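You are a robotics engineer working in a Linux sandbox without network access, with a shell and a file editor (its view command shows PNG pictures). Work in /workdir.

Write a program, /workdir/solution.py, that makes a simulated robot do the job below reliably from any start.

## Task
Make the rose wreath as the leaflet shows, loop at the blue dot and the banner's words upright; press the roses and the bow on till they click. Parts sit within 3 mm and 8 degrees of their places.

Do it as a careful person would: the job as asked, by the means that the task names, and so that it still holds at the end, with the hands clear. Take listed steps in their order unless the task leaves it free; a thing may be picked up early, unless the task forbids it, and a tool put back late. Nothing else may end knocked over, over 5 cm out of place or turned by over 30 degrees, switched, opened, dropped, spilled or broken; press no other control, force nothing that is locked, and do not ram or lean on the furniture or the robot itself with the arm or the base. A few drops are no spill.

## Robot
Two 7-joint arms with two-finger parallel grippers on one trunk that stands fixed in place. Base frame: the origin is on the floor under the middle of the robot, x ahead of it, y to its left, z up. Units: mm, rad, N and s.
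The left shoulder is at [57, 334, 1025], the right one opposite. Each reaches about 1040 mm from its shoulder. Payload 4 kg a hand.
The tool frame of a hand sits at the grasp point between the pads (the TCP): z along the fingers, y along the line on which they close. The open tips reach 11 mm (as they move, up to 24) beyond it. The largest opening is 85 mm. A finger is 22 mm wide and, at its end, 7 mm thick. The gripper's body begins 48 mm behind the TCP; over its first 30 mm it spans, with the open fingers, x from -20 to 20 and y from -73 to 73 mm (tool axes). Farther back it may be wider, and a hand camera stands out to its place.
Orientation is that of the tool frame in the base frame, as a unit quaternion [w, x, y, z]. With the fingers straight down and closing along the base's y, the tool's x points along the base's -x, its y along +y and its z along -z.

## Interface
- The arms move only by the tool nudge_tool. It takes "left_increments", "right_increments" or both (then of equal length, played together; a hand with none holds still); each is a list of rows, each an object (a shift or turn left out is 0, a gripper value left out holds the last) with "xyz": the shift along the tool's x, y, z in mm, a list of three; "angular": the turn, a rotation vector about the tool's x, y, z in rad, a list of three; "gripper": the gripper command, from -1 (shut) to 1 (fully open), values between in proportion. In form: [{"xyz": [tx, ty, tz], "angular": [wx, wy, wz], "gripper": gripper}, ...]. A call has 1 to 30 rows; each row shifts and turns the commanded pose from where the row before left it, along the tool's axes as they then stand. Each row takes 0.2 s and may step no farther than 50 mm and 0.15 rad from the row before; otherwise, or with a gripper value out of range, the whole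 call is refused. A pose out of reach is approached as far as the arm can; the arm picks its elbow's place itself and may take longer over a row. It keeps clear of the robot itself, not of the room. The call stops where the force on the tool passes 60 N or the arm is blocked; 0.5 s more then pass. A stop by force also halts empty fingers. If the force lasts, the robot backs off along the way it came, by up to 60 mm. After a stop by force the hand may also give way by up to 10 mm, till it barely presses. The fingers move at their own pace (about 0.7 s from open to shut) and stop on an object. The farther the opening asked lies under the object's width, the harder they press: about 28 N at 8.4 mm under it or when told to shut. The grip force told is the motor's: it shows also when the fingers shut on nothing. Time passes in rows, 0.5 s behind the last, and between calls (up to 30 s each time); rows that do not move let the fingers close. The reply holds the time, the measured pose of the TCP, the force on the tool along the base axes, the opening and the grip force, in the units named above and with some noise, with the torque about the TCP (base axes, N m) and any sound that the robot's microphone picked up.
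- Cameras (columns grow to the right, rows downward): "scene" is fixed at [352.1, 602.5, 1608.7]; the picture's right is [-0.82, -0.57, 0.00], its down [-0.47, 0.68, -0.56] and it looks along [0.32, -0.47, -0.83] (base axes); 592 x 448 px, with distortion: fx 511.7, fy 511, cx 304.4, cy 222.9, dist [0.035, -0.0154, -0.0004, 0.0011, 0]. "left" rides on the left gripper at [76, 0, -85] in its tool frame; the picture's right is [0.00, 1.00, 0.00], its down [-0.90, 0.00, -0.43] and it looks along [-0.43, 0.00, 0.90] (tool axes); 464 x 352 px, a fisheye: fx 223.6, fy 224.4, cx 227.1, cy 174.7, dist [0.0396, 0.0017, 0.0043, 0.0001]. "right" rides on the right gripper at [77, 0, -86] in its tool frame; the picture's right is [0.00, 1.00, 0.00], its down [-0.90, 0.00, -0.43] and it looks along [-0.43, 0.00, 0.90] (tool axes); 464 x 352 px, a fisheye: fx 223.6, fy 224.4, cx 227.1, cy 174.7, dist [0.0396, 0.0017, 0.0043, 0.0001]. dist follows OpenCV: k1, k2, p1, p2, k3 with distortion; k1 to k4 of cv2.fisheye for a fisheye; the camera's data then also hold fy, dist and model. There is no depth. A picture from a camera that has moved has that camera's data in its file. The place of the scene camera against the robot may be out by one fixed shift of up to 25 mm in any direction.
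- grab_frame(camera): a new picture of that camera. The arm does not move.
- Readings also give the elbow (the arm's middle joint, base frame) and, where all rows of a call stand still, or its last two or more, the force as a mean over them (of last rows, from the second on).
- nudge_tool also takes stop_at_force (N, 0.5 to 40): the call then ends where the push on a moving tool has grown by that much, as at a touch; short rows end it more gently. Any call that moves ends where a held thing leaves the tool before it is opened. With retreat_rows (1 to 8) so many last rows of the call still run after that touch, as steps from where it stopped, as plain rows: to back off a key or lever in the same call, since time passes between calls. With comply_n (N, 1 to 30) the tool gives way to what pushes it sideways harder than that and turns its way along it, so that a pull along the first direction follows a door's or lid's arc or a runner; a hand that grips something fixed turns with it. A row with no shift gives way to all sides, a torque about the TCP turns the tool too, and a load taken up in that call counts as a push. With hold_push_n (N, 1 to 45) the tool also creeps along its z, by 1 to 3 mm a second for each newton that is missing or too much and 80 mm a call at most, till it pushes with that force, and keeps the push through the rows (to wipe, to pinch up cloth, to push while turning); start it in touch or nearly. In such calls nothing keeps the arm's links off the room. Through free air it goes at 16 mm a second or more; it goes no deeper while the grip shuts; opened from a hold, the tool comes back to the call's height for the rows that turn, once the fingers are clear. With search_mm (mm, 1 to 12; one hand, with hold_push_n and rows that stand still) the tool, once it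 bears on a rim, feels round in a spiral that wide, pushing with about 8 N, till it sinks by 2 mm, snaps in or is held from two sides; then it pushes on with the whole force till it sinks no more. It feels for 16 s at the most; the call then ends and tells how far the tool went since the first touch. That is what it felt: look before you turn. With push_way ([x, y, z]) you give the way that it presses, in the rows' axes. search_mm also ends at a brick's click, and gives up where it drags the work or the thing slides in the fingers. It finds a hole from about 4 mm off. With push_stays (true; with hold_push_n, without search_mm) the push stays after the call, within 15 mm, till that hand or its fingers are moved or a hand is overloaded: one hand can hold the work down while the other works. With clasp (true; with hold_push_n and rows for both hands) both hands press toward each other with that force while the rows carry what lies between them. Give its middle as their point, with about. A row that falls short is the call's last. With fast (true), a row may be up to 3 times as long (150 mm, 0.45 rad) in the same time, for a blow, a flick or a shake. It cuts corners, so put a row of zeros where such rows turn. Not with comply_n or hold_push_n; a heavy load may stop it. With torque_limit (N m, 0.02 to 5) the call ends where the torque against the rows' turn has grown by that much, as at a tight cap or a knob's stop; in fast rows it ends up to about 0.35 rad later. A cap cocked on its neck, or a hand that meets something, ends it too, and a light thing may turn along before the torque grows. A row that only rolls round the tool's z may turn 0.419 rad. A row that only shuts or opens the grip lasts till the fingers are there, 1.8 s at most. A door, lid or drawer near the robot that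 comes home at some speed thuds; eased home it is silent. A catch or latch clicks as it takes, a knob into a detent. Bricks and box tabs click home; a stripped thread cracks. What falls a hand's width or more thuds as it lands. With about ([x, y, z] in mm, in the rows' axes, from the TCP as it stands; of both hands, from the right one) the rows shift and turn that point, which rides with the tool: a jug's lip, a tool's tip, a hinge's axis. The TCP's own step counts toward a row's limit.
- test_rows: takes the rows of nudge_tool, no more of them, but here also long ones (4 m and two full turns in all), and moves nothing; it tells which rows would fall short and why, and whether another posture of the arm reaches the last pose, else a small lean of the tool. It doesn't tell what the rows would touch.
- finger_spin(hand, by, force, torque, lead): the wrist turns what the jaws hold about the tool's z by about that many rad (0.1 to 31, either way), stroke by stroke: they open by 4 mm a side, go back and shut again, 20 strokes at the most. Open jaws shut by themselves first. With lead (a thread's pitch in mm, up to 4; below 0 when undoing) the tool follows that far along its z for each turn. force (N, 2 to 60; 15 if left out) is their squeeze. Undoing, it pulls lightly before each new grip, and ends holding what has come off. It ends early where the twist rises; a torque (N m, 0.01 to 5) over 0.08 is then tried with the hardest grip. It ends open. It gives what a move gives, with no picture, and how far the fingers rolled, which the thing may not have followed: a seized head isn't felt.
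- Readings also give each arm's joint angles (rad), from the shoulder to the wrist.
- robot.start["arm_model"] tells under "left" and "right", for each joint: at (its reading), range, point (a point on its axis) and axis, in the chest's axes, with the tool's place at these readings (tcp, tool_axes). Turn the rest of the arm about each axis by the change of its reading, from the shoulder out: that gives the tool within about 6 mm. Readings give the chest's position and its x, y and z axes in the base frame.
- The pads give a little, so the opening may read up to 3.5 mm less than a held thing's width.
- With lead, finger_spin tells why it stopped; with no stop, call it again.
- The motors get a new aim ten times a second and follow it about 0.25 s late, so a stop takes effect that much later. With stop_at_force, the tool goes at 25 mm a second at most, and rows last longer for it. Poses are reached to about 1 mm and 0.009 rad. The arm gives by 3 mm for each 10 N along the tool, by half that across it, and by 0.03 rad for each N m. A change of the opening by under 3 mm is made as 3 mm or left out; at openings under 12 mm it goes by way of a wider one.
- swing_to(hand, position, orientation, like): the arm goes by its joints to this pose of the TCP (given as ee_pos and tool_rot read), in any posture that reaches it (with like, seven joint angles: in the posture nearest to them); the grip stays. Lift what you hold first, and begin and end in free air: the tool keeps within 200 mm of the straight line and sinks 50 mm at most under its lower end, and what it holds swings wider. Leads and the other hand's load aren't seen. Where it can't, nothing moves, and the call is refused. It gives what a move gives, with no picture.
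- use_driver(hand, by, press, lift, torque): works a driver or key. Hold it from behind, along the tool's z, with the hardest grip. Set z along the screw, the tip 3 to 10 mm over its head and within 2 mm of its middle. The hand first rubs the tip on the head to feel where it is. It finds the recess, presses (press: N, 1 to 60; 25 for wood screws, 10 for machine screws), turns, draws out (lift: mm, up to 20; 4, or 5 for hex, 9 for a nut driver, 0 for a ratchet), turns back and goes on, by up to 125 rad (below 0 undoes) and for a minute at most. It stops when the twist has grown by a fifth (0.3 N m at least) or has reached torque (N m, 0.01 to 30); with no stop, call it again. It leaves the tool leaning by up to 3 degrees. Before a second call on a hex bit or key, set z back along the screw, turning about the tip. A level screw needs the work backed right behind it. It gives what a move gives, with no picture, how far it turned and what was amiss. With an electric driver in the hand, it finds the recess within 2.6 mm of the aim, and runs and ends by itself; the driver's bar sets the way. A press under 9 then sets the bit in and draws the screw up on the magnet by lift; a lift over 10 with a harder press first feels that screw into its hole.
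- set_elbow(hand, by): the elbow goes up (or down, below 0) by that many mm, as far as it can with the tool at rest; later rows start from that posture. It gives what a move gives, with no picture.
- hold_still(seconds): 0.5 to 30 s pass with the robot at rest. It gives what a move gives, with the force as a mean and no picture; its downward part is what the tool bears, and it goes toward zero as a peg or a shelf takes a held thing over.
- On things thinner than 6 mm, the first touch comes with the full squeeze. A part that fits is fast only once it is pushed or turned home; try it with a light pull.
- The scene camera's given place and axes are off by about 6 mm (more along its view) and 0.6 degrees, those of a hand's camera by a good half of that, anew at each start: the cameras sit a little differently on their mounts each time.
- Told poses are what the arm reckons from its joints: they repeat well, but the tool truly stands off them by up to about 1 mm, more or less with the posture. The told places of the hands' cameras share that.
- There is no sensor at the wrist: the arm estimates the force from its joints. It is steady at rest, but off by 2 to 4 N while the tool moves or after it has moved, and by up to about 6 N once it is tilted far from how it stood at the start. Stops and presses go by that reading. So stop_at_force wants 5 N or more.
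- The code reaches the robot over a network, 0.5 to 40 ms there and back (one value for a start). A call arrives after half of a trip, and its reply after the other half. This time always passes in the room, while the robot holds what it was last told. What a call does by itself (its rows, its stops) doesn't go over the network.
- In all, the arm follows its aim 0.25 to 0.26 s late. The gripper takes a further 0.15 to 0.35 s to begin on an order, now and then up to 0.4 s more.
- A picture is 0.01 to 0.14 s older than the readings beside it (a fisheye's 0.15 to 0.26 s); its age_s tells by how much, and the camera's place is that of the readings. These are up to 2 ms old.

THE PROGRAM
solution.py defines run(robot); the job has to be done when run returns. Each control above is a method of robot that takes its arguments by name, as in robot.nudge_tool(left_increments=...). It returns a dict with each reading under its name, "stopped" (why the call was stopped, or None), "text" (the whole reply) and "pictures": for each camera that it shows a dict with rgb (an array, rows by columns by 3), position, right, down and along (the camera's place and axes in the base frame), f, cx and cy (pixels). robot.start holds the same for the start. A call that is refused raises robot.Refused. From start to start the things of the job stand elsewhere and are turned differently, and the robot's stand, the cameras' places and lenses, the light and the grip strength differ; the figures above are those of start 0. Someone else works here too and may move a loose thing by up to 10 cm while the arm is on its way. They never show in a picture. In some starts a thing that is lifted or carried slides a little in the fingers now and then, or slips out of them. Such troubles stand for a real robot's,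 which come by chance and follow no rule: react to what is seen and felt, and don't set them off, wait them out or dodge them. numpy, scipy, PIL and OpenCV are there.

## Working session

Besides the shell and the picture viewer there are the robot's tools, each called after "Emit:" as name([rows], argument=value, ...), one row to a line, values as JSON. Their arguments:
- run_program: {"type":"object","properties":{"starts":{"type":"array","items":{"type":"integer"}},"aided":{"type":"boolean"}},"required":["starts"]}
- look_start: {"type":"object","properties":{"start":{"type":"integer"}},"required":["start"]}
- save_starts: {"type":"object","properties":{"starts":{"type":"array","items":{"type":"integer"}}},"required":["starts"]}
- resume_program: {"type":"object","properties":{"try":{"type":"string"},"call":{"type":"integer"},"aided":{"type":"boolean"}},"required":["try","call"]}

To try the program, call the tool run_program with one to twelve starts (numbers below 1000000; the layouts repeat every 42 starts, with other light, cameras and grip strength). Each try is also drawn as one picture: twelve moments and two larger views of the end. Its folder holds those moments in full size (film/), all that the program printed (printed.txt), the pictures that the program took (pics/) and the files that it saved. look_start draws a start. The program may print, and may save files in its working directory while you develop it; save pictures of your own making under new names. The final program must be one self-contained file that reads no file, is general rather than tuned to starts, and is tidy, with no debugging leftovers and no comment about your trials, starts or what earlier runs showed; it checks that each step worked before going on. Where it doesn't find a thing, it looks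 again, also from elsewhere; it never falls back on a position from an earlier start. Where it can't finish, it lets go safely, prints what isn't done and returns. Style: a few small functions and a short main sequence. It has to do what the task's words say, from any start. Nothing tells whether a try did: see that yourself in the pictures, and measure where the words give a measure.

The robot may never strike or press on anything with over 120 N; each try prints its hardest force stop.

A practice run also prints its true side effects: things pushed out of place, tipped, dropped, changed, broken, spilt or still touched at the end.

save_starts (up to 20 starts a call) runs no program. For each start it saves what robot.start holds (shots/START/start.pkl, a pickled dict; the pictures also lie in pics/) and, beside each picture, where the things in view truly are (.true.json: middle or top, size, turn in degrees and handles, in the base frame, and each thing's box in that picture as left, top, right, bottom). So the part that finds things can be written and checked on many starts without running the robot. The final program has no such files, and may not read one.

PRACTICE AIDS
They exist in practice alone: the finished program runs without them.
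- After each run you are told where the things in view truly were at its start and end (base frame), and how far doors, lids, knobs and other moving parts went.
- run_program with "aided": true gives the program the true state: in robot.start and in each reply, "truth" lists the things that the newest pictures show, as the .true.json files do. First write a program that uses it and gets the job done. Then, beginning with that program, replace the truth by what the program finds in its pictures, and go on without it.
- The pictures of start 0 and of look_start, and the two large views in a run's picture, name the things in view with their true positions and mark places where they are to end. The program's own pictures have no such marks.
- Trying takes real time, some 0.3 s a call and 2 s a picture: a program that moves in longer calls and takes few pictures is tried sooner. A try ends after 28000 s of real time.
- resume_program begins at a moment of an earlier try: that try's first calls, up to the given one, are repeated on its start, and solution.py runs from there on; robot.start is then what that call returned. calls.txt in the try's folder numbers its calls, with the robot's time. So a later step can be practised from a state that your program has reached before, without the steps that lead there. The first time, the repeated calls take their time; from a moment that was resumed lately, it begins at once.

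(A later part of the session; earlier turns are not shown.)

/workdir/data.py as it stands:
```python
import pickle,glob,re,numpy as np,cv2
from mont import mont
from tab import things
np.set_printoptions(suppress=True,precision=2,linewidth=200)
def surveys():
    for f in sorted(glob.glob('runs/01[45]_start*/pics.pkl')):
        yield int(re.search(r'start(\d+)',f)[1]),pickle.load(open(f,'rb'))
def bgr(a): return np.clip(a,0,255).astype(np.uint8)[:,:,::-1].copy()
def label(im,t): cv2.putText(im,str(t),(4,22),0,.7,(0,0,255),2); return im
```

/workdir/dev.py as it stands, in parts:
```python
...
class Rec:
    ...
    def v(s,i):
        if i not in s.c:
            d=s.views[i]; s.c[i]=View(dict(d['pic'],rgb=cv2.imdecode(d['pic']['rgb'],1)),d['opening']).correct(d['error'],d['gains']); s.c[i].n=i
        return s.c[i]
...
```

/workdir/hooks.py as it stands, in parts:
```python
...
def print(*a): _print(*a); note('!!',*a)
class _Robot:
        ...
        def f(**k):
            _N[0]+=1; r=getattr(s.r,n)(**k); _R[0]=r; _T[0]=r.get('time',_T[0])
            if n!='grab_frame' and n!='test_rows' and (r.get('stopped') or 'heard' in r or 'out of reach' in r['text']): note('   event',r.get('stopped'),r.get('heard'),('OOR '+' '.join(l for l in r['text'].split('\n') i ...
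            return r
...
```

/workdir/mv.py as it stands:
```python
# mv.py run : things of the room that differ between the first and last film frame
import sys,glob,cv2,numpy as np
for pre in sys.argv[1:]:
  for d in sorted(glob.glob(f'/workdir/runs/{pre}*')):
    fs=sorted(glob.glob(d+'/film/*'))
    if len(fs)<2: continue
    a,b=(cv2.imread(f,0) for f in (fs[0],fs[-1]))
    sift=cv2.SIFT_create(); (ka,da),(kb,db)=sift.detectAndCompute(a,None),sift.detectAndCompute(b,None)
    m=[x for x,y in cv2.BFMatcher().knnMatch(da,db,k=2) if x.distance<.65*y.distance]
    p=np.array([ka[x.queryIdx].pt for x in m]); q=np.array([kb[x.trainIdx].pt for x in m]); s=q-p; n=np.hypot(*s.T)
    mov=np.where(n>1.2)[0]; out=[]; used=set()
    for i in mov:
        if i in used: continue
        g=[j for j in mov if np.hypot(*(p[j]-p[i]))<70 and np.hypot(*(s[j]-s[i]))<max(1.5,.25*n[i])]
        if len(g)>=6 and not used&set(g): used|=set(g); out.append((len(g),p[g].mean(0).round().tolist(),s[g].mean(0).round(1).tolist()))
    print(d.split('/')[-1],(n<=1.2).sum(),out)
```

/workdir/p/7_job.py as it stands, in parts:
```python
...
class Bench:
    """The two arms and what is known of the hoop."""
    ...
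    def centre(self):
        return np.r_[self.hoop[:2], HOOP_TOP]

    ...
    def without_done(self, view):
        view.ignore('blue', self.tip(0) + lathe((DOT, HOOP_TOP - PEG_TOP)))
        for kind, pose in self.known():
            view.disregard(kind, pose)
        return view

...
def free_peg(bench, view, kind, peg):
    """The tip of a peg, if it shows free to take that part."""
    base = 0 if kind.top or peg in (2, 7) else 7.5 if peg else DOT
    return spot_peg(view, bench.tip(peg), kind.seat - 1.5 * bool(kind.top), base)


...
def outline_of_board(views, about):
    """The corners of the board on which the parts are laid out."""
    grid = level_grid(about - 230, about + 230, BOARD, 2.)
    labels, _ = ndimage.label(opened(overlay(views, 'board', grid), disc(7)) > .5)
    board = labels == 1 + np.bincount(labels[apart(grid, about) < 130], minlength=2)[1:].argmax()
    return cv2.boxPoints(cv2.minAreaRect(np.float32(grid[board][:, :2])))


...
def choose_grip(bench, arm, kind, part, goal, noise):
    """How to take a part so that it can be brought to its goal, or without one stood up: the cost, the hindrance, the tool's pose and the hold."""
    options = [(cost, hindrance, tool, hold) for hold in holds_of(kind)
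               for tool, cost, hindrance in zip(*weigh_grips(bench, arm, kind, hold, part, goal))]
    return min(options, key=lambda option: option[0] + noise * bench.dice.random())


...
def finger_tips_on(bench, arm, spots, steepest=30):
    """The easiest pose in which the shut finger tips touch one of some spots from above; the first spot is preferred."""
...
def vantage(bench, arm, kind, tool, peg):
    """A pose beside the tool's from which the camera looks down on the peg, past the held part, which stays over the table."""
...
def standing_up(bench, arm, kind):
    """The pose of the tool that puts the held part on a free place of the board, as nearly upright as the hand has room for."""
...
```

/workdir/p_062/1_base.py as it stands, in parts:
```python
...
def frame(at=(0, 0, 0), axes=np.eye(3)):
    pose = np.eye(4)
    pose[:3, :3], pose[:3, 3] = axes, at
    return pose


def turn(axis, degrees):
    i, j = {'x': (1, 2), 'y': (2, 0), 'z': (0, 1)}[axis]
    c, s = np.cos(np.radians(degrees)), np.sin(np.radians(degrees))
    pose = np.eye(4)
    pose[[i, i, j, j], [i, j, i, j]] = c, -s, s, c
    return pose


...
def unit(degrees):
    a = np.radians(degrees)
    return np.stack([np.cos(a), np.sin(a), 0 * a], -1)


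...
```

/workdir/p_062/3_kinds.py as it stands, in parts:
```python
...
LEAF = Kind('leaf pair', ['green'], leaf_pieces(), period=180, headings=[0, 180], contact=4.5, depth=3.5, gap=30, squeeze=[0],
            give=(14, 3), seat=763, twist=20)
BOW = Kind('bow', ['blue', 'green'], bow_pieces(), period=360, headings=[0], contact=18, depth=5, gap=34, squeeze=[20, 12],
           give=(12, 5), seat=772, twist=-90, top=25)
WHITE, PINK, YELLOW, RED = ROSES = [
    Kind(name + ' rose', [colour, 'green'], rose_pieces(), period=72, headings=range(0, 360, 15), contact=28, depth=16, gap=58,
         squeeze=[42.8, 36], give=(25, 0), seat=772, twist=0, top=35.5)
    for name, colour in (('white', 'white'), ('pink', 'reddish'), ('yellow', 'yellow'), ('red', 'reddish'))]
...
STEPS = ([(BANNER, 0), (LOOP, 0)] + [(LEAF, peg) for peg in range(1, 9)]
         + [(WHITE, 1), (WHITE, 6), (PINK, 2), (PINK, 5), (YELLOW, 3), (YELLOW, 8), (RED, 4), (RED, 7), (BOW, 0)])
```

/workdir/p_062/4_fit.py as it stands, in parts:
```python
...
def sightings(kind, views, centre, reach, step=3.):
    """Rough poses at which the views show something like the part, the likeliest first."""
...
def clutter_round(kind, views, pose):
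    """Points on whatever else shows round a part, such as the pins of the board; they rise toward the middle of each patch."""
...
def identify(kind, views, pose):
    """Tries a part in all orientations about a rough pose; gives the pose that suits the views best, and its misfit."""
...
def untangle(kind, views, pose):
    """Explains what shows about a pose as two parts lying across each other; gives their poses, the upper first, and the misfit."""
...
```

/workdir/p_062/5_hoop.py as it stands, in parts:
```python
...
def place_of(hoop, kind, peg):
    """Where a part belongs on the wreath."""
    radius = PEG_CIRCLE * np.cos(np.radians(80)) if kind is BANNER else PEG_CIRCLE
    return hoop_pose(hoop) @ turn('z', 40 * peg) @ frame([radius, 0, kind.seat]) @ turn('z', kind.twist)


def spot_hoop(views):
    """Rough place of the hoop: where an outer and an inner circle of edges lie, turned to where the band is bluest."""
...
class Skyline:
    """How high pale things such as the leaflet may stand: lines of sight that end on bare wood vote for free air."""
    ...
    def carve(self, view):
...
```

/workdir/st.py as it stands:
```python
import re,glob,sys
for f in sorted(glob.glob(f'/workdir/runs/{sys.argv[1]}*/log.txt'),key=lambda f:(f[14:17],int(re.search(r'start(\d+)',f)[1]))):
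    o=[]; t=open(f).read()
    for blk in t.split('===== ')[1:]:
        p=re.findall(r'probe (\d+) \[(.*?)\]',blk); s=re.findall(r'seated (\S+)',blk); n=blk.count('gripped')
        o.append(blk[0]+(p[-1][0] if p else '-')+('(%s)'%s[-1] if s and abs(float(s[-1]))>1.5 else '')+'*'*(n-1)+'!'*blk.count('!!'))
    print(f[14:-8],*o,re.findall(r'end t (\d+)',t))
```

Emit:
run_program(starts=[263,296,297,298,300,307,312,313,320,322,327,329])

```text
start 263: the program ran to its end; ended at 1277 s after 805 calls; force stops 0; side effects: none; picture: runs/065_start263/film.png
truly, at the start (base frame, mm): wreath hoop middle [587.0, 11.0, 765.0], turned -95.0 degrees; greeting banner middle [646.0, 297.0, 769.0], turned -91.0 degrees; hanging loop middle [550.0, 210.0, 769.0], turned 179.0 degrees; leaf pair middle [438.0, 393.0, 768.0], turned -91.0 degrees; leaf pair middle [436.0, 301.0, 768.0], turned -91.0 degrees; leaf pair middle [434.0, 209.0, 768.0], turned -91.0 degrees; leaf pair middle [496.0, 392.0, 768.0], turned -91.0 degrees; leaf pair middle [494.0, 300.0, 768.0], turned -91.0 degrees; leaf pair middle [492.0, 208.0, 768.0], turned -91.0 degrees; leaf pair middle [554.0, 391.0, 768.0], turned -91.0 degrees; leaf pair middle [552.0, 299.0, 768.0], turned -91.0 degrees; wreath rose middle [547.0, -365.0, 774.0], turned 9.0 degrees; wreath rose middle [400.0, -197.0, 774.0], turned -63.0 degrees; wreath rose middle [639.0, -300.0, 774.0], turned -92.0 degrees; wreath rose middle [400.0, -431.0, 774.0], turned 90.0 degrees; wreath rose middle [529.0, -453.0, 765.0], turned -116.0 degrees
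truly, at the end (base frame, mm): wreath hoop middle [585.0, 13.0, 765.0], turned -96.0 degrees; greeting banner middle [601.0, 12.0, 761.0], turned -96.0 degrees; hanging loop middle [696.0, 2.0, 765.0], turned -96.0 degrees; leaf pair middle [591.0, -80.0, 767.0], turned -65.0 degrees; leaf pair middle [502.0, 54.0, 767.0], turned -6.0 degrees; leaf pair middle [494.0, -10.0, 767.0], turned -146.0 degrees; leaf pair middle [662.0, 66.0, 767.0], turned 54.0 degrees; leaf pair middle [547.0, 98.0, 767.0], turned -47.0 degrees; leaf pair middle [650.0, -54.0, 767.0], turned -26.0 degrees; leaf pair middle [530.0, -62.0, 767.0], turned -106.0 degrees; leaf pair middle [609.0, 103.0, 767.0], turned 94.0 degrees; wreath rose middle [531.0, -62.0, 789.0], turned 43.0 degrees; wreath rose middle [610.0, 103.0, 789.0], turned 21.0 degrees; wreath rose middle [547.0, 98.0, 789.0], turned -57.0 degrees; wreath rose middle [592.0, -80.0, 789.0], turned 129.0 degrees; wreath rose middle [495.0, -10.0, 789.0], turned 69.0 degrees

start 296: the program ran to its end; ended at 905 s after 615 calls; force stops 0; side effects: none; picture: runs/065_start296/film.png
truly, at the start (base frame, mm): wreath hoop middle [519.0, -136.0, 765.0], turned -93.0 degrees; greeting banner middle [649.0, 158.0, 769.0], turned -88.0 degrees; hanging loop middle [557.0, 67.0, 769.0], turned -178.0 degrees; leaf pair middle [436.0, 244.0, 768.0], turned -88.0 degrees; leaf pair middle [439.0, 152.0, 768.0], turned -88.0 degrees; leaf pair middle [441.0, 60.0, 768.0], turned -88.0 degrees; leaf pair middle [494.0, 246.0, 768.0], turned -88.0 degrees; leaf pair middle [497.0, 154.0, 768.0], turned -88.0 degrees; leaf pair middle [499.0, 62.0, 768.0], turned -88.0 degrees; leaf pair middle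 [552.0, 247.0, 768.0], turned -88.0 degrees; leaf pair middle [555.0, 156.0, 768.0], turned -88.0 degrees; wreath rose middle [559.0, -482.0, 774.0], turned -108.0 degrees; wreath rose middle [402.0, -351.0, 774.0], turned 127.0 degrees; wreath rose middle [594.0, -383.0, 774.0], turned 169.0 degrees; wreath rose middle [399.0, -509.0, 774.0], turned 176.0 degrees; wreath rose middle [533.0, -570.0, 774.0], turned -132.0 degrees
truly, at the end (base frame, mm): wreath hoop middle [520.0, -133.0, 765.0], turned -93.0 degrees; greeting banner middle [536.0, -134.0, 761.0], turned -93.0 degrees; hanging loop middle [631.0, -139.0, 765.0], turned -93.0 degrees; leaf pair middle [432.0, -160.0, 767.0], turned -142.0 degrees; leaf pair middle [531.0, -225.0, 767.0], turned -63.0 degrees; leaf pair middle [588.0, -197.0, 767.0], turned -23.0 degrees; leaf pair middle [541.0, -42.0, 767.0], turned -82.0 degrees; leaf pair middle [594.0, -77.0, 767.0], turned -122.0 degrees; leaf pair middle [435.0, -97.0, 767.0], turned 178.0 degrees; leaf pair middle [470.0, -211.0, 767.0], turned -103.0 degrees; leaf pair middle [478.0, -50.0, 767.0], turned -43.0 degrees; wreath rose middle [594.0, -77.0, 789.0], turned -73.0 degrees; wreath rose middle [541.0, -43.0, 789.0], turned 167.0 degrees; wreath rose middle [588.0, -197.0, 789.0], turned -177.0 degrees; wreath rose middle [531.0, -226.0, 789.0], turned -129.0 degrees; wreath rose middle [431.0, -160.0, 789.0], turned -58.0 degrees

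start 297: the program ran to its end; ended at 1081 s after 706 calls; force stops 0; side effects: none; picture: runs/065_start297/film.png
truly, at the start (base frame, mm): wreath hoop middle [659.0, 62.0, 765.0], turned -89.0 degrees; greeting banner middle [735.0, 355.0, 769.0], turned -90.0 degrees; hanging loop middle [641.0, 266.0, 769.0], turned 180.0 degrees; leaf pair middle [525.0, 447.0, 768.0], turned -90.0 degrees; leaf pair middle [525.0, 355.0, 768.0], turned -90.0 degrees; leaf pair middle [525.0, 263.0, 768.0], turned -90.0 degrees; leaf pair middle [583.0, 447.0, 768.0], turned -90.0 degrees; leaf pair middle [583.0, 355.0, 768.0], turned -90.0 degrees; leaf pair middle [583.0, 263.0, 768.0], turned -90.0 degrees; leaf pair middle [641.0, 447.0, 768.0], turned -90.0 degrees; leaf pair middle [641.0, 355.0, 768.0], turned -90.0 degrees; wreath rose middle [645.0, -245.0, 774.0], turned -90.0 degrees; wreath rose middle [526.0, -107.0, 774.0], turned 78.0 degrees; wreath rose middle [817.0, -225.0, 765.0], turned -64.0 degrees; wreath rose middle [585.0, -401.0, 765.0], turned -175.0 degrees; wreath rose middle [652.0, -374.0, 774.0], turned 83.0 degrees
truly, at the end (base frame, mm): wreath hoop middle [599.0, 89.0, 765.0], turned -89.0 degrees; greeting banner middle [615.0, 89.0, 761.0], turned -89.0 degrees; hanging loop middle [710.0, 91.0, 765.0], turned -89.0 degrees; leaf pair middle [617.0, -2.0, 767.0], turned -58.0 degrees; leaf pair middle [671.0, 30.0, 767.0], turned -18.0 degrees; leaf pair middle [554.0, 7.0, 767.0], turned -99.0 degrees; leaf pair middle [551.0, 169.0, 767.0], turned -39.0 degrees; leaf pair middle [668.0, 150.0, 767.0], turned -119.0 degrees; leaf pair middle [510.0, 119.0, 767.0], turned 1.0 degrees; leaf pair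 middle [512.0, 56.0, 767.0], turned -138.0 degrees; wreath rose middle [669.0, 150.0, 789.0], turned 173.0 degrees; wreath rose middle [613.0, 181.0, 789.0], turned 68.0 degrees; wreath rose middle [671.0, 31.0, 789.0], turned 4.0 degrees; wreath rose middle [617.0, -2.0, 789.0], turned -81.0 degrees; wreath rose middle [512.0, 55.0, 789.0], turned 128.0 degrees; wreath rose middle [554.0, 8.0, 789.0], turned -75.0 degrees

start 298: the program ran to its end; ended at 860 s after 608 calls; force stops 0; side effects: none; picture: runs/065_start298/film.png
truly, at the start (base frame, mm): wreath hoop middle [642.0, 68.0, 765.0], turned -90.0 degrees; greeting banner middle [681.0, 356.0, 769.0], turned -90.0 degrees; hanging loop middle [587.0, 267.0, 769.0], turned 180.0 degrees; leaf pair middle [472.0, 448.0, 768.0], turned -90.0 degrees; leaf pair middle [471.0, 356.0, 768.0], turned -90.0 degrees; leaf pair middle [471.0, 264.0, 768.0], turned -90.0 degrees; leaf pair middle [530.0, 448.0, 768.0], turned -90.0 degrees; leaf pair middle [529.0, 356.0, 768.0], turned -90.0 degrees; leaf pair middle [529.0, 264.0, 768.0], turned -90.0 degrees; leaf pair middle [588.0, 448.0, 768.0], turned -90.0 degrees; leaf pair middle [587.0, 356.0, 768.0], turned -90.0 degrees; wreath rose middle [573.0, -214.0, 774.0], turned 180.0 degrees; wreath rose middle [450.0, -157.0, 774.0], turned 178.0 degrees; wreath rose middle [638.0, -214.0, 774.0], turned -105.0 degrees; wreath rose middle [478.0, -373.0, 774.0], turned 109.0 degrees; wreath rose middle [550.0, -363.0, 774.0], turned -76.0 degrees
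truly, at the end (base frame, mm): wreath hoop middle [568.0, 66.0, 765.0], turned -90.0 degrees; greeting banner middle [584.0, 66.0, 761.0], turned -91.0 degrees; hanging loop middle [680.0, 66.0, 765.0], turned -90.0 degrees; leaf pair middle [481.0, 98.0, 767.0], turned 0.0 degrees; leaf pair middle [522.0, 147.0, 767.0], turned -40.0 degrees; leaf pair middle [480.0, 35.0, 767.0], turned -140.0 degrees; leaf pair middle [639.0, 6.0, 767.0], turned -20.0 degrees; leaf pair middle [583.0, -25.0, 767.0], turned -60.0 degrees; leaf pair middle [521.0, -14.0, 767.0], turned -100.0 degrees; leaf pair middle [585.0, 158.0, 767.0], turned -80.0 degrees; leaf pair middle [639.0, 125.0, 767.0], turned -120.0 degrees; wreath rose middle [639.0, 125.0, 789.0], turned 97.0 degrees; wreath rose middle [480.0, 35.0, 789.0], turned -161.0 degrees; wreath rose middle [638.0, 6.0, 789.0], turned -88.0 degrees; wreath rose middle [583.0, -26.0, 789.0], turned 161.0 degrees; wreath rose middle [584.0, 157.0, 789.0], turned -176.0 degrees

start 300: the program did not end by itself; ended at 642 s after 445 calls; force stops 0; side effects: wreath rose is still touched; picture: runs/065_start300/film.png
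truly, at the start (base frame, mm): wreath hoop middle [696.0, 67.0, 765.0], turned -88.0 degrees; greeting banner middle [790.0, 350.0, 769.0], turned -93.0 degrees; hanging loop middle [692.0, 266.0, 769.0], turned 177.0 degrees; leaf pair middle [585.0, 452.0, 768.0], turned -93.0 degrees; leaf pair middle [580.0, 360.0, 768.0], turned -93.0 degrees; leaf pair middle [576.0, 268.0, 768.0], turned -93.0 degrees; leaf pair middle [643.0, 449.0, 768.0], turned -93.0 degrees; leaf pair middle [638.0, 357.0, 768.0], turned -93.0 degrees; leaf pair middle [634.0, 266.0, 768.0], turned -93.0 degrees; leaf pair middle [701.0, 447.0, 768.0], turned -93.0 degrees; leaf pair middle [696.0, 355.0, 768.0], turned -93.0 degrees; wreath rose middle [730.0, -236.0, 774.0], turned -94.0 degrees; wreath rose middle [553.0, -158.0, 774.0], turned -7.0 degrees; wreath rose middle [829.0, -256.0, 774.0], turned 110.0 degrees; wreath rose middle [604.0, -380.0, 774.0], turned -13.0 degrees; wreath rose middle [696.0, -402.0, 765.0], turned -124.0 degrees
truly, at the end (base frame, mm): wreath hoop middle [601.0, 85.0, 765.0], turned -87.0 degrees; greeting banner middle [617.0, 86.0, 761.0], turned -86.0 degrees; hanging loop middle [712.0, 92.0, 765.0], turned -87.0 degrees; leaf pair middle [669.0, 149.0, 767.0], turned -117.0 degrees; leaf pair middle [675.0, 30.0, 767.0], turned -16.0 degrees; leaf pair middle [559.0, 3.0, 767.0], turned -96.0 degrees; leaf pair middle [622.0, -5.0, 767.0], turned -57.0 degrees; leaf pair middle [549.0, 163.0, 767.0], turned -37.0 degrees; leaf pair middle [515.0, 48.0, 767.0], turned -136.0 degrees; wreath rose middle [668.0, 149.0, 789.0], turned -154.0 degrees; wreath rose middle [611.0, 178.0, 789.0], turned 13.0 degrees; wreath rose middle [829.0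, -256.0, 774.0], turned 110.0 degrees; wreath rose middle [604.0, -380.0, 774.0], turned -13.0 degrees; wreath rose middle [697.0, -402.0, 794.0], turned -122.0 degrees; wreath rose middle [559.0, 2.0, 789.0], turned -41.0 degrees; wreath rose middle [676.0, -118.0, 774.0], turned -169.0 degrees

start 307: the program ran to its end; ended at 1014 s after 677 calls; force stops 0; side effects: none; picture: runs/065_start307/film.png
truly, at the start (base frame, mm): wreath hoop middle [630.0, -39.0, 765.0], turned -83.0 degrees; greeting banner middle [748.0, 261.0, 769.0], turned -88.0 degrees; hanging loop middle [656.0, 169.0, 769.0], turned -178.0 degrees; leaf pair middle [535.0, 347.0, 768.0], turned -88.0 degrees; leaf pair middle [538.0, 255.0, 768.0], turned -88.0 degrees; leaf pair middle [540.0, 163.0, 768.0], turned -88.0 degrees; leaf pair middle [593.0, 349.0, 768.0], turned -88.0 degrees; leaf pair middle [596.0, 257.0, 768.0], turned -88.0 degrees; leaf pair middle [598.0, 165.0, 768.0], turned -88.0 degrees; leaf pair middle [651.0, 350.0, 768.0], turned -88.0 degrees; leaf pair middle [654.0, 258.0, 768.0], turned -88.0 degrees; wreath rose middle [705.0, -349.0, 774.0], turned -16.0 degrees; wreath rose middle [553.0, -210.0, 774.0], turned -94.0 degrees; wreath rose middle [788.0, -329.0, 774.0], turned -69.0 degrees; wreath rose middle [499.0, -434.0, 774.0], turned 55.0 degrees; wreath rose middle [598.0, -419.0, 774.0], turned 129.0 degrees
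truly, at the end (base frame, mm): wreath hoop middle [622.0, -36.0, 765.0], turned -82.0 degrees; greeting banner middle [638.0, -33.0, 761.0], turned -82.0 degrees; hanging loop middle [733.0, -20.0, 765.0], turned -82.0 degrees; leaf pair middle [685.0, 33.0, 767.0], turned -112.0 degrees; leaf pair middle [626.0, 57.0, 767.0], turned -72.0 degrees; leaf pair middle [531.0, -16.0, 767.0], turned -172.0 degrees; leaf pair middle [651.0, -125.0, 767.0], turned -53.0 degrees; leaf pair middle [566.0, 38.0, 767.0], turned -32.0 degrees; leaf pair middle [540.0, -80.0, 767.0], turned -132.0 degrees; leaf pair middle [587.0, -122.0, 767.0], turned -92.0 degrees; leaf pair middle [701.0, -85.0, 767.0], turned -13.0 degrees; wreath rose middle [685.0, 33.0, 789.0], turned 25.0 degrees; wreath rose middle [540.0, -79.0, 789.0], turned -78.0 degrees; wreath rose middle [565.0, 38.0, 789.0], turned -23.0 degrees; wreath rose middle [651.0, -124.0, 789.0], turned 111.0 degrees; wreath rose middle [626.0, 57.0, 789.0], turned -152.0 degrees

start 312: the program ran to its end; ended at 887 s after 610 calls; force stops 0; side effects: none; picture: runs/065_start312/film.png
truly, at the start (base frame, mm): wreath hoop middle [675.0, -77.0, 765.0], turned -92.0 degrees; greeting banner middle [735.0, 205.0, 769.0], turned -90.0 degrees; hanging loop middle [641.0, 116.0, 769.0], turned 180.0 degrees; leaf pair middle [525.0, 297.0, 768.0], turned -90.0 degrees; leaf pair middle [525.0, 205.0, 768.0], turned -90.0 degrees; leaf pair middle [525.0, 113.0, 768.0], turned -90.0 degrees; leaf pair middle [583.0, 297.0, 768.0], turned -90.0 degrees; leaf pair middle [583.0, 205.0, 768.0], turned -90.0 degrees; leaf pair middle [583.0, 113.0, 768.0], turned -90.0 degrees; leaf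 pair middle [641.0, 297.0, 768.0], turned -90.0 degrees; leaf pair middle [641.0, 205.0, 768.0], turned -90.0 degrees; wreath rose middle [646.0, -357.0, 774.0], turned -17.0 degrees; wreath rose middle [520.0, -312.0, 774.0], turned -158.0 degrees; wreath rose middle [819.0, -376.0, 765.0], turned 46.0 degrees; wreath rose middle [586.0, -521.0, 774.0], turned -140.0 degrees; wreath rose middle [670.0, -486.0, 774.0], turned -67.0 degrees
truly, at the end (base frame, mm): wreath hoop middle [601.0, -75.0, 765.0], turned -92.0 degrees; greeting banner middle [617.0, -75.0, 761.0], turned -92.0 degrees; hanging loop middle [713.0, -78.0, 765.0], turned -91.0 degrees; leaf pair middle [515.0, -40.0, 767.0], turned 178.0 degrees; leaf pair middle [558.0, 7.0, 767.0], turned -42.0 degrees; leaf pair middle [513.0, -104.0, 767.0], turned -142.0 degrees; leaf pair middle [614.0, -167.0, 767.0], turned -63.0 degrees; leaf pair middle [553.0, -153.0, 767.0], turned -101.0 degrees; leaf pair middle [671.0, -136.0, 767.0], turned -21.0 degrees; leaf pair middle [620.0, 17.0, 767.0], turned -81.0 degrees; leaf pair middle [674.0, -17.0, 767.0], turned -122.0 degrees; wreath rose middle [674.0, -17.0, 789.0], turned 14.0 degrees; wreath rose middle [620.0, 16.0, 789.0], turned -134.0 degrees; wreath rose middle [671.0, -137.0, 789.0], turned -22.0 degrees; wreath rose middle [615.0, -167.0, 789.0], turned -157.0 degrees; wreath rose middle [513.0, -104.0, 789.0], turned -66.0 degrees

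start 313: the program ran to its end; ended at 947 s after 645 calls; force stops 0; side effects: none; picture: runs/065_start313/film.png
truly, at the start (base frame, mm): wreath hoop middle [623.0, -47.0, 765.0], turned -91.0 degrees; greeting banner middle [740.0, 244.0, 769.0], turned -93.0 degrees; hanging loop middle [641.0, 160.0, 769.0], turned 177.0 degrees; leaf pair middle [535.0, 348.0, 768.0], turned -93.0 degrees; leaf pair middle [530.0, 256.0, 768.0], turned -93.0 degrees; leaf pair middle [525.0, 164.0, 768.0], turned -93.0 degrees; leaf pair middle [593.0, 344.0, 768.0], turned -93.0 degrees; leaf pair middle [588.0, 252.0, 768.0], turned -93.0 degrees; leaf pair middle [583.0, 161.0, 768.0], turned -93.0 degrees; leaf pair middle [651.0, 341.0, 768.0], turned -93.0 degrees; leaf pair middle [646.0, 249.0, 768.0], turned -93.0 degrees; wreath rose middle [672.0, -344.0, 774.0], turned -65.0 degrees; wreath rose middle [543.0, -211.0, 774.0], turned -23.0 degrees; wreath rose middle [749.0, -362.0, 774.0], turned 30.0 degrees; wreath rose middle [562.0, -512.0, 765.0], turned -156.0 degrees; wreath rose middle [595.0, -382.0, 774.0], turned 84.0 degrees
truly, at the end (base frame, mm): wreath hoop middle [623.0, -46.0, 765.0], turned -91.0 degrees; greeting banner middle [640.0, -46.0, 761.0], turned -90.0 degrees; hanging loop middle [735.0, -48.0, 765.0], turned -91.0 degrees; leaf pair middle [576.0, -126.0, 767.0], turned -100.0 degrees; leaf pair middle [536.0, -13.0, 767.0], turned 180.0 degrees; leaf pair middle [535.0, -77.0, 767.0], turned -141.0 degrees; leaf pair middle [577.0, 35.0, 767.0], turned -41.0 degrees; leaf pair middle [641.0, 45.0, 767.0], turned -80.0 degrees; leaf pair middle [639.0, -138.0, 767.0], turned -60.0 degrees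; leaf pair middle [695.0, 12.0, 767.0], turned 60.0 degrees; leaf pair middle [694.0, -106.0, 767.0], turned -20.0 degrees; wreath rose middle [695.0, 13.0, 789.0], turned -158.0 degrees; wreath rose middle [536.0, -77.0, 789.0], turned -1.0 degrees; wreath rose middle [694.0, -107.0, 789.0], turned 51.0 degrees; wreath rose middle [638.0, -138.0, 789.0], turned -39.0 degrees; wreath rose middle [641.0, 45.0, 789.0], turned 129.0 degrees

start 320: the program ran to its end; ended at 772 s after 563 calls; force stops 0; side effects: none; picture: runs/065_start320/film.png
truly, at the start (base frame, mm): wreath hoop middle [591.0, 10.0, 765.0], turned -95.0 degrees; greeting banner middle [677.0, 298.0, 769.0], turned -91.0 degrees; hanging loop middle [582.0, 211.0, 769.0], turned 179.0 degrees; leaf pair middle [469.0, 393.0, 768.0], turned -91.0 degrees; leaf pair middle [467.0, 301.0, 768.0], turned -91.0 degrees; leaf pair middle [466.0, 209.0, 768.0], turned -91.0 degrees; leaf pair middle [527.0, 392.0, 768.0], turned -91.0 degrees; leaf pair middle [525.0, 300.0, 768.0], turned -91.0 degrees; leaf pair middle [524.0, 208.0, 768.0], turned -91.0 degrees; leaf pair middle [585.0, 391.0, 768.0], turned -91.0 degrees; leaf pair middle [583.0, 300.0, 768.0], turned -91.0 degrees; wreath rose middle [585.0, -306.0, 774.0], turned -124.0 degrees; wreath rose middle [518.0, -224.0, 774.0], turned 147.0 degrees; wreath rose middle [701.0, -281.0, 774.0], turned 93.0 degrees; wreath rose middle [457.0, -361.0, 774.0], turned 179.0 degrees; wreath rose middle [594.0, -415.0, 774.0], turned 4.0 degrees
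truly, at the end (base frame, mm): wreath hoop middle [591.0, 11.0, 765.0], turned -94.0 degrees; greeting banner middle [608.0, 10.0, 761.0], turned -94.0 degrees; hanging loop middle [702.0, 3.0, 765.0], turned -95.0 degrees; leaf pair middle [506.0, 50.0, 767.0], turned -5.0 degrees; leaf pair middle [551.0, 96.0, 767.0], turned -44.0 degrees; leaf pair middle [501.0, -14.0, 767.0], turned -144.0 degrees; leaf pair middle [539.0, -65.0, 767.0], turned -104.0 degrees; leaf pair middle [601.0, -81.0, 767.0], turned -64.0 degrees; leaf pair middle [667.0, 65.0, 767.0], turned -124.0 degrees; leaf pair middle [658.0, -54.0, 767.0], turned -25.0 degrees; wreath rose middle [667.0, 66.0, 789.0], turned -176.0 degrees; wreath rose middle [615.0, 102.0, 789.0], turned 136.0 degrees; wreath rose middle [658.0, -54.0, 789.0], turned 110.0 degrees; wreath rose middle [507.0, 50.0, 789.0], turned 139.0 degrees; wreath rose middle [502.0, -14.0, 789.0], turned 48.0 degrees; wreath rose middle [539.0, -65.0, 789.0], turned 17.0 degrees

start 322: the program ran to its end; ended at 977 s after 652 calls; force stops 0; side effects: none; picture: runs/065_start322/film.png
truly, at the start (base frame, mm): wreath hoop middle [691.0, 7.0, 765.0], turned -96.0 degrees; greeting banner middle [735.0, 310.0, 769.0], turned -88.0 degrees; hanging loop middle [645.0, 217.0, 769.0], turned -178.0 degrees; leaf pair middle [521.0, 393.0, 768.0], turned -88.0 degrees; leaf pair middle [525.0, 301.0, 768.0], turned -88.0 degrees; leaf pair middle [529.0, 209.0, 768.0], turned -88.0 degrees; leaf pair middle [579.0, 396.0, 768.0], turned -88.0 degrees; leaf pair middle [583.0, 304.0, 768.0], turned -88.0 degrees; leaf pair middle [587.0, 212.0, 768.0], turned -88.0 degrees; leaf pair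 middle [637.0, 398.0, 768.0], turned -88.0 degrees; leaf pair middle [641.0, 306.0, 768.0], turned -88.0 degrees; wreath rose middle [614.0, -328.0, 774.0], turned 134.0 degrees; wreath rose middle [577.0, -203.0, 774.0], turned -120.0 degrees; wreath rose middle [781.0, -319.0, 774.0], turned 92.0 degrees; wreath rose middle [575.0, -402.0, 774.0], turned -75.0 degrees; wreath rose middle [714.0, -375.0, 774.0], turned 26.0 degrees
truly, at the end (base frame, mm): wreath hoop middle [615.0, 13.0, 765.0], turned -96.0 degrees; greeting banner middle [632.0, 11.0, 761.0], turned -96.0 degrees; hanging loop middle [726.0, 2.0, 765.0], turned -95.0 degrees; leaf pair middle [578.0, 98.0, 767.0], turned -46.0 degrees; leaf pair middle [525.0, -10.0, 767.0], turned -145.0 degrees; leaf pair middle [681.0, -54.0, 767.0], turned -26.0 degrees; leaf pair middle [622.0, -79.0, 767.0], turned -65.0 degrees; leaf pair middle [641.0, 102.0, 767.0], turned -86.0 degrees; leaf pair middle [561.0, -62.0, 767.0], turned -106.0 degrees; leaf pair middle [692.0, 65.0, 767.0], turned -126.0 degrees; leaf pair middle [532.0, 54.0, 767.0], turned -5.0 degrees; wreath rose middle [692.0, 65.0, 789.0], turned 35.0 degrees; wreath rose middle [641.0, 102.0, 789.0], turned -167.0 degrees; wreath rose middle [577.0, 98.0, 789.0], turned 134.0 degrees; wreath rose middle [622.0, -80.0, 789.0], turned -14.0 degrees; wreath rose middle [525.0, -10.0, 789.0], turned 39.0 degrees

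start 327: the program ran to its end; ended at 1006 s after 685 calls; force stops 0; side effects: none; picture: runs/065_start327/film.png
truly, at the start (base frame, mm): wreath hoop middle [637.0, -49.0, 765.0], turned -93.0 degrees; greeting banner middle [687.0, 248.0, 769.0], turned -92.0 degrees; hanging loop middle [590.0, 162.0, 769.0], turned 178.0 degrees; leaf pair middle [481.0, 347.0, 768.0], turned -92.0 degrees; leaf pair middle [477.0, 255.0, 768.0], turned -92.0 degrees; leaf pair middle [474.0, 163.0, 768.0], turned -92.0 degrees; leaf pair middle [539.0, 345.0, 768.0], turned -92.0 degrees; leaf pair middle [535.0, 253.0, 768.0], turned -92.0 degrees; leaf pair middle [532.0, 161.0, 768.0], turned -92.0 degrees; leaf pair middle [597.0, 343.0, 768.0], turned -92.0 degrees; leaf pair middle [593.0, 251.0, 768.0], turned -92.0 degrees; wreath rose middle [541.0, -394.0, 774.0], turned -85.0 degrees; wreath rose middle [428.0, -221.0, 765.0], turned 113.0 degrees; wreath rose middle [709.0, -332.0, 774.0], turned -61.0 degrees; wreath rose middle [474.0, -435.0, 774.0], turned 165.0 degrees; wreath rose middle [574.0, -483.0, 774.0], turned 34.0 degrees
truly, at the end (base frame, mm): wreath hoop middle [620.0, -43.0, 765.0], turned -92.0 degrees; greeting banner middle [637.0, -43.0, 761.0], turned -92.0 degrees; hanging loop middle [732.0, -47.0, 765.0], turned -94.0 degrees; leaf pair middle [532.0, -71.0, 767.0], turned -142.0 degrees; leaf pair middle [578.0, 39.0, 767.0], turned -42.0 degrees; leaf pair middle [534.0, -7.0, 767.0], turned 178.0 degrees; leaf pair middle [570.0, -121.0, 767.0], turned -103.0 degrees; leaf pair middle [633.0, -135.0, 767.0], turned -62.0 degrees; leaf pair middle [689.0, -105.0, 767.0], turned -22.0 degrees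; leaf pair middle [693.0, 14.0, 767.0], turned 54.0 degrees; leaf pair middle [640.0, 49.0, 767.0], turned 98.0 degrees; wreath rose middle [694.0, 14.0, 789.0], turned -54.0 degrees; wreath rose middle [532.0, -71.0, 789.0], turned 107.0 degrees; wreath rose middle [689.0, -105.0, 789.0], turned 1.0 degrees; wreath rose middle [534.0, -7.0, 789.0], turned -157.0 degrees; wreath rose middle [640.0, 48.0, 789.0], turned 82.0 degrees

start 329: the program ran to its end; ended at 831 s after 603 calls; force stops 0; side effects: none; picture: runs/065_start329/film.png
truly, at the start (base frame, mm): wreath hoop middle [534.0, -14.0, 765.0], turned -91.0 degrees; greeting banner middle [637.0, 308.0, 769.0], turned -87.0 degrees; hanging loop middle [547.0, 214.0, 769.0], turned -177.0 degrees; leaf pair middle [423.0, 390.0, 768.0], turned -87.0 degrees; leaf pair middle [427.0, 298.0, 768.0], turned -87.0 degrees; leaf pair middle [432.0, 206.0, 768.0], turned -87.0 degrees; leaf pair middle [481.0, 393.0, 768.0], turned -87.0 degrees; leaf pair middle [485.0, 301.0, 768.0], turned -87.0 degrees; leaf pair middle [489.0, 209.0, 768.0], turned -87.0 degrees; leaf pair middle [539.0, 395.0, 768.0], turned -87.0 degrees; leaf pair middle [543.0, 303.0, 768.0], turned -87.0 degrees; wreath rose middle [543.0, -289.0, 774.0], turned 158.0 degrees; wreath rose middle [399.0, -191.0, 774.0], turned 120.0 degrees; wreath rose middle [621.0, -285.0, 774.0], turned 143.0 degrees; wreath rose middle [425.0, -431.0, 774.0], turned 91.0 degrees; wreath rose middle [535.0, -369.0, 774.0], turned -35.0 degrees
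truly, at the end (base frame, mm): wreath hoop middle [534.0, -13.0, 765.0], turned -91.0 degrees; greeting banner middle [550.0, -13.0, 761.0], turned -91.0 degrees; hanging loop middle [645.0, -14.0, 765.0], turned -91.0 degrees; leaf pair middle [551.0, 79.0, 767.0], turned -80.0 degrees; leaf pair middle [604.0, -73.0, 767.0], turned -20.0 degrees; leaf pair middle [447.0, 21.0, 767.0], turned 179.0 degrees; leaf pair middle [486.0, -92.0, 767.0], turned -101.0 degrees; leaf pair middle [488.0, 69.0, 767.0], turned -40.0 degrees; leaf pair middle [549.0, -104.0, 767.0], turned -60.0 degrees; leaf pair middle [606.0, 47.0, 767.0], turned -120.0 degrees; leaf pair middle [446.0, -43.0, 767.0], turned -141.0 degrees; wreath rose middle [606.0, 46.0, 789.0], turned -170.0 degrees; wreath rose middle [446.0, -43.0, 789.0], turned 125.0 degrees; wreath rose middle [604.0, -73.0, 789.0], turned 172.0 degrees; wreath rose middle [549.0, -104.0, 789.0], turned 146.0 degrees; wreath rose middle [551.0, 79.0, 789.0], turned 13.0 degrees
```

```bash
cd /workdir; ls runs/065_start300; cat runs/065_start300/printed.txt | tail; tail -12 runs/065_start300/log.txt | cut -c1-200; tail -4 runs/065_start300/calls.txt; ls -la --time-style=full-iso runs/065_start300 | head -20; python st.py 065; python mv.py 065; grep -B1 "final" runs/065*/log.txt | grep check | cut -c1-120
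```

```text
calls.txt
film
film.png
log.txt
pics
printed.txt
solution.py
c432 detour <682.1 -388.3 875.0|-52.3 0.0 -180.0> <748.7 -386.3 875.0|112.7 10.0 180.0> 708.69
c434    view 118 right [749.5 -386.0 843.7] [-67.1 -9.5 -3.8]
c434 tries (0.108, 61) (0.109, 60) (0.111, 60) (0.112, 59) (0.113, 59) (0.113, 60) (0.114, 58) (0.116, 58)
c434 plan pink rose <698.2 -387.1 754.6|0.4 -13.9 60.1> 0.11 False 16.08 0.00 58 [-271.4 -15.0 -13.7]
c434 detour <748.9 -386.1 850.0|112.7 10.1 -179.9> <682.8 -398.1 850.0|-93.3 -14.5 -165.6> 708.91
c437    view 119 right [683.6 -398.5 816.7] [-271.4 -15.1 -13.7]
c437 plan pink rose <698.2 -387.2 754.8|-3.0 -8.3 59.8> 0.12 False 20.29 0.00 58 [-275.2 -30.6 -6.0]
c439    view 120 right [690.2 -386.5 811.0] [-274.9 -30.6 -6.0]
c439 plan pink rose <698.2 -387.2 754.9|-3.0 -8.3 59.8> 0.12 False 20.08 0.00 58 [-275.3 -30.7 -5.9]
c442 pinch 42.80 43.10 1.10
c444    view 121 right [693.7 -402.7 783.0] [-275.4 -30.6 -5.8]
c444 gripped 42.80 6.60
442 639.1 s nudge_tool
443 640.5 s nudge_tool
444 640.5 s grab_frame
445 642.4 s nudge_tool
total 1536
drwxr-xr-x   4 agent agent    4096 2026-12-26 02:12:19.397055923 +0000 .
drwxr-xr-x 188 agent agent    4096 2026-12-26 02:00:40.729026455 +0000 ..
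-rw-r--r--   1 agent agent   10054 1970-01-01 00:00:00.000000000 +0000 calls.txt
drwxr-xr-x   2 agent agent    4096 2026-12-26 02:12:19.325055920 +0000 film
-rw-r--r--   1 agent agent 1417847 1970-01-01 00:00:00.000000000 +0000 film.png
-rw-r--r--   1 agent agent   18706 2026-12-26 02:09:43.729049357 +0000 log.txt
drwxr-xr-x   2 agent agent   12288 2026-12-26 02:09:43.703963439 +0000 pics
-rw-r--r--   1 agent agent       0 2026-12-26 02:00:40.813756634 +0000 printed.txt
-rw-r--r--   1 agent agent   86111 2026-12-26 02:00:40.518200882 +0000 solution.py
065_start263 b0 l0 l0 l0 l0 l0 l0 l0 l0 l0 w0 w0 p0 p0* y0 y0 r0 r3 b4***** ['1276']
065_start296 b0 l0 l0 l0 l0 l0 l0 l0 l0 l0 w0 w0* p0 p0 y0 y0 r0 r0 b0* ['905']
065_start297 b0 l0 l0 l0 l0 l3 l0 l0 l4 l0 w0 w0 p0 p0 y0 y0* r0 r0* b4 ['1080']
065_start298 b0 l0 l0 l0 l0 l0 l0 l0 l0 l0 w0 w0 p0 p0 y0 y0 r0 r0 b0* ['860']
065_start300 b0 l0 l0 l0 l0 l0 l0 l0 l0 l0 w0 w0* p0 p- []
065_start307 b0 l0 l0 l0 l0 l0 l0 l0 l0 l4 w0 w0* p0 p0 y0 y0 r0 r0 b0 ['1013']
065_start312 b0 l0 l0 l0 l0 l0 l0 l0 l0 l0 w0 w0 p0 p1 y0 y0* r0 r0 b0 ['886']
065_start313 b0 l1 l0 l0 l0 l0 l0 l0 l0 l0 w0 w0 p0 p0 y0 y0 r0 r0* b4* ['946']
065_start320 b0 l0 l0 l0 l0 l0 l0 l0 l0 l0 w0 w0 p0 p0 y0 y0 r0 r0 b0 ['771']
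065_start322 b4 l0 l0 l0 l0 l0 l0 l0 l0 l0 w0 w0 p0 p0* y0 y0 r0 r0 b0* ['976']
065_start327 b1 l0 l0 l0 l0 l0 l0 l0 l4 l0 w0 w0 p0 p0** y0 y0 r0 r0 b0 ['1005']
065_start329 b3 l1 l0 l0 l0 l0 l0 l0 l0 l0 w9 w0 p0 p0 y0 y0 r0 r0 b0 ['831']
065_start263 283 []
065_start296 325 []
065_start297 695 []
065_start298 535 []
065_start300 518 []
065_start307 425 []
065_start312 500 []
065_start313 406 []
065_start320 438 []
065_start322 426 []
065_start327 466 []
065_start329 377 []
runs/065_start263/log.txt-c803 check <-0.0 0.2 1.5|0.6 -0.2 -0.0> 0.04
runs/065_start296/log.txt-c613 check <0.9 -0.1 1.5|-0.7 -0.1 -0.1> 0.05
runs/065_start297/log.txt-c704 check <0.3 0.3 1.5|-2.8 0.0 -0.1> 0.04
runs/065_start298/log.txt-c606 check <0.1 0.4 1.5|-2.7 -0.1 -0.1> 0.05
runs/065_start307/log.txt-c675 check <0.1 0.8 1.5|-0.8 -0.0 -0.0> 0.04
runs/065_start312/log.txt-c608 check <0.9 0.4 1.5|-0.8 -0.2 0.1> 0.05
runs/065_start313/log.txt-c643 check <0.1 0.6 1.5|-0.3 -0.2 -0.1> 0.04
runs/065_start320/log.txt-c561 check <-0.0 0.6 1.5|-0.1 -0.2 -0.1> 0.04
runs/065_start322/log.txt-c650 check <0.2 0.5 1.5|-0.8 0.0 0.0> 0.04
runs/065_start327/log.txt-c683 check <0.1 0.6 1.5|-0.9 -0.0 -0.1> 0.04
runs/065_start329/log.txt-c601 check <0.7 0.5 1.5|-0.7 -0.3 0.0> 0.05
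```

```bash
cd /workdir; free -m; cat /sys/fs/cgroup/memory.max /sys/fs/cgroup/memory.peak /sys/fs/cgroup/memory.events 2>/dev/null; cat /sys/fs/cgroup/memory/memory.limit_in_bytes /sys/fs/cgroup/memory/memory.max_usage_in_bytes /sys/fs/cgroup/memory/memory.oom_control 2>/dev/null; grep -h standing runs/06[1-5]*/log.txt | awk '{print $3}' | sort -n | tail -5; ls runs | grep start32; df -h /workdir | tail -1
```

```text
               total        used        free      shared  buff/cache   available
Mem:            3984         400        3055          13         785        3584
Swap:              0           0           0
9223372036854771712
3996160000
oom_kill_disable 0
under_oom 0
oom_kill 0
34080
34080
34080
35760
35760
006_start32
007_start32
008_start32
009_start32
010_start32
011_start32
012_start32
013_start32
017_start32
018_start32
019_start32
020_start32
022_start32
065_start320
065_start322
065_start327
065_start329
/dev/vda        252G   14G   68G  17% /
```

```bash
cd /workdir; cat > t60.py <<'E'
import tracemalloc,resource,time
from dev import *
def note(*a): pass
print('base rss',resource.getrusage(0).ru_maxrss//1024)
R=Rec('065_start263')
class Rb: start={f'{s}_{n}':v for s in ('left','right') for n,v in (('ee_pos',[600,-300,850]),('tool_rot',[0,0,1,0]),('opening',58))}
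b=Bench(Rb); b.hoop=R.hoop; b.home=b.centre(); b.skyline.height=R.sky; b.done=STEPS[:12]
def T(name,f):
    tracemalloc.start(); t=time.time(); r=f(); c,p=tracemalloc.get_traced_memory(); tracemalloc.stop(); print(name,'kept %d peak %d MB  %.1fs'%(c>>20,p>>20,time.time()-t)); return r
vs=[i for i,d in enumerate(R.views) if d['side']=='right' and d['call']>200][:4]
V=T('views',lambda:[b.without_done(R.v(i)) for i in vs]); a=b.right; a.survey=V; a.close_up=V
a.board=T('board',lambda:outline_of_board(V,b.home+[0,-300,0]))
for k in ROSES+[BOW]: a.leads[k]=T('sight '+k.name,lambda:sightings(k,V,b.home+[0,-200,0],420))
T('spot_hoop',lambda:spot_hoop(V[:2]))
T('carve',lambda:Skyline().carve(V[0]))
part=a.leads[PINK][0]@turn('y',60); part[2,3]=756
T('identify',lambda:identify(PINK,V,a.leads[PINK][0]))
b.clutter=[T('clutter',lambda:clutter_round(PINK,V,part))]
c=T('grip goal',lambda:choose_grip(b,a,PINK,a.leads[PINK][0],place_of(b.hoop,PINK,2),0))
c=T('grip none',lambda:choose_grip(b,a,PINK,part,None,0))
a.held=np.linalg.inv(c[2])@part; a.taken_from=part; a.gap=58
T('standing',lambda:standing_up(b,a,PINK))
T('grip bow',lambda:choose_grip(b,a,BOW,a.leads[BOW][0],None,0))
T('grip leaf',lambda:choose_grip(b,a,LEAF,a.leads[BOW][0],None,0))
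T('tips',lambda:finger_tips_on(b,a,np.r_[[part[:3,3]],part[:3,3]+8*unit(np.arange(0,360,60.))]))
T('vantage',lambda:vantage(b,a,PINK,c[2],2))
T('peg',lambda:free_peg(b,V[0],PINK,2))
L=[R.v(i) for i,d in enumerate(R.views) if d['side']=='left' and d['call']>89][:1]
T('untangle',lambda:untangle(LEAF,L,frame([492.8,299.9,763])@turn('z',88)))
print('rss',resource.getrusage(0).ru_maxrss//1024)
E
python t60.py
```

```text
base rss 95
views kept 29 peak 33 MB  0.1s
board kept 2 peak 11 MB  0.0s
sight white rose kept 4 peak 20 MB  0.3s
sight pink rose kept 4 peak 25 MB  0.2s
sight yellow rose kept 2 peak 17 MB  0.1s
sight red rose kept 0 peak 20 MB  0.2s
sight bow kept 2 peak 50 MB  0.3s
spot_hoop kept 0 peak 7 MB  0.0s
carve kept 0 peak 14 MB  0.0s
tries (1.0, 2) (1.0, 3) (1.0, 4) (1.0, 6) (1.0, 7) (1.0, 9) (1.0, 12) (1.0, 14) identify kept 4 peak 11 MB  2.6s
clutter kept 2 peak 17 MB  0.0s
grip goal kept 0 peak 40 MB  0.3s
grip none kept 0 peak 15 MB  0.1s
standing 27120 2.5 [np.float64(0.0), np.float64(0.0), np.float64(0.4), np.float64(0.8), np.float64(2.0), np.float64(2.1), np.float64(2.3), np.float64(3.2), np.float64(3.2), np.float64(3.4)] standing kept 3 peak 156 MB  1.8s
grip bow kept 0 peak 7 MB  0.2s
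grip leaf kept 0 peak 11 MB  0.3s
tips kept 0 peak 28 MB  0.1s
vantage kept 0 peak 8 MB  0.0s
peg [-8.75  2.    0.  ] 0.22087309 [ -5.39 -12.74   9.57] peg kept 0 peak 7 MB  0.0s
untangle kept 1 peak 199 MB  2.2s
rss 660
```

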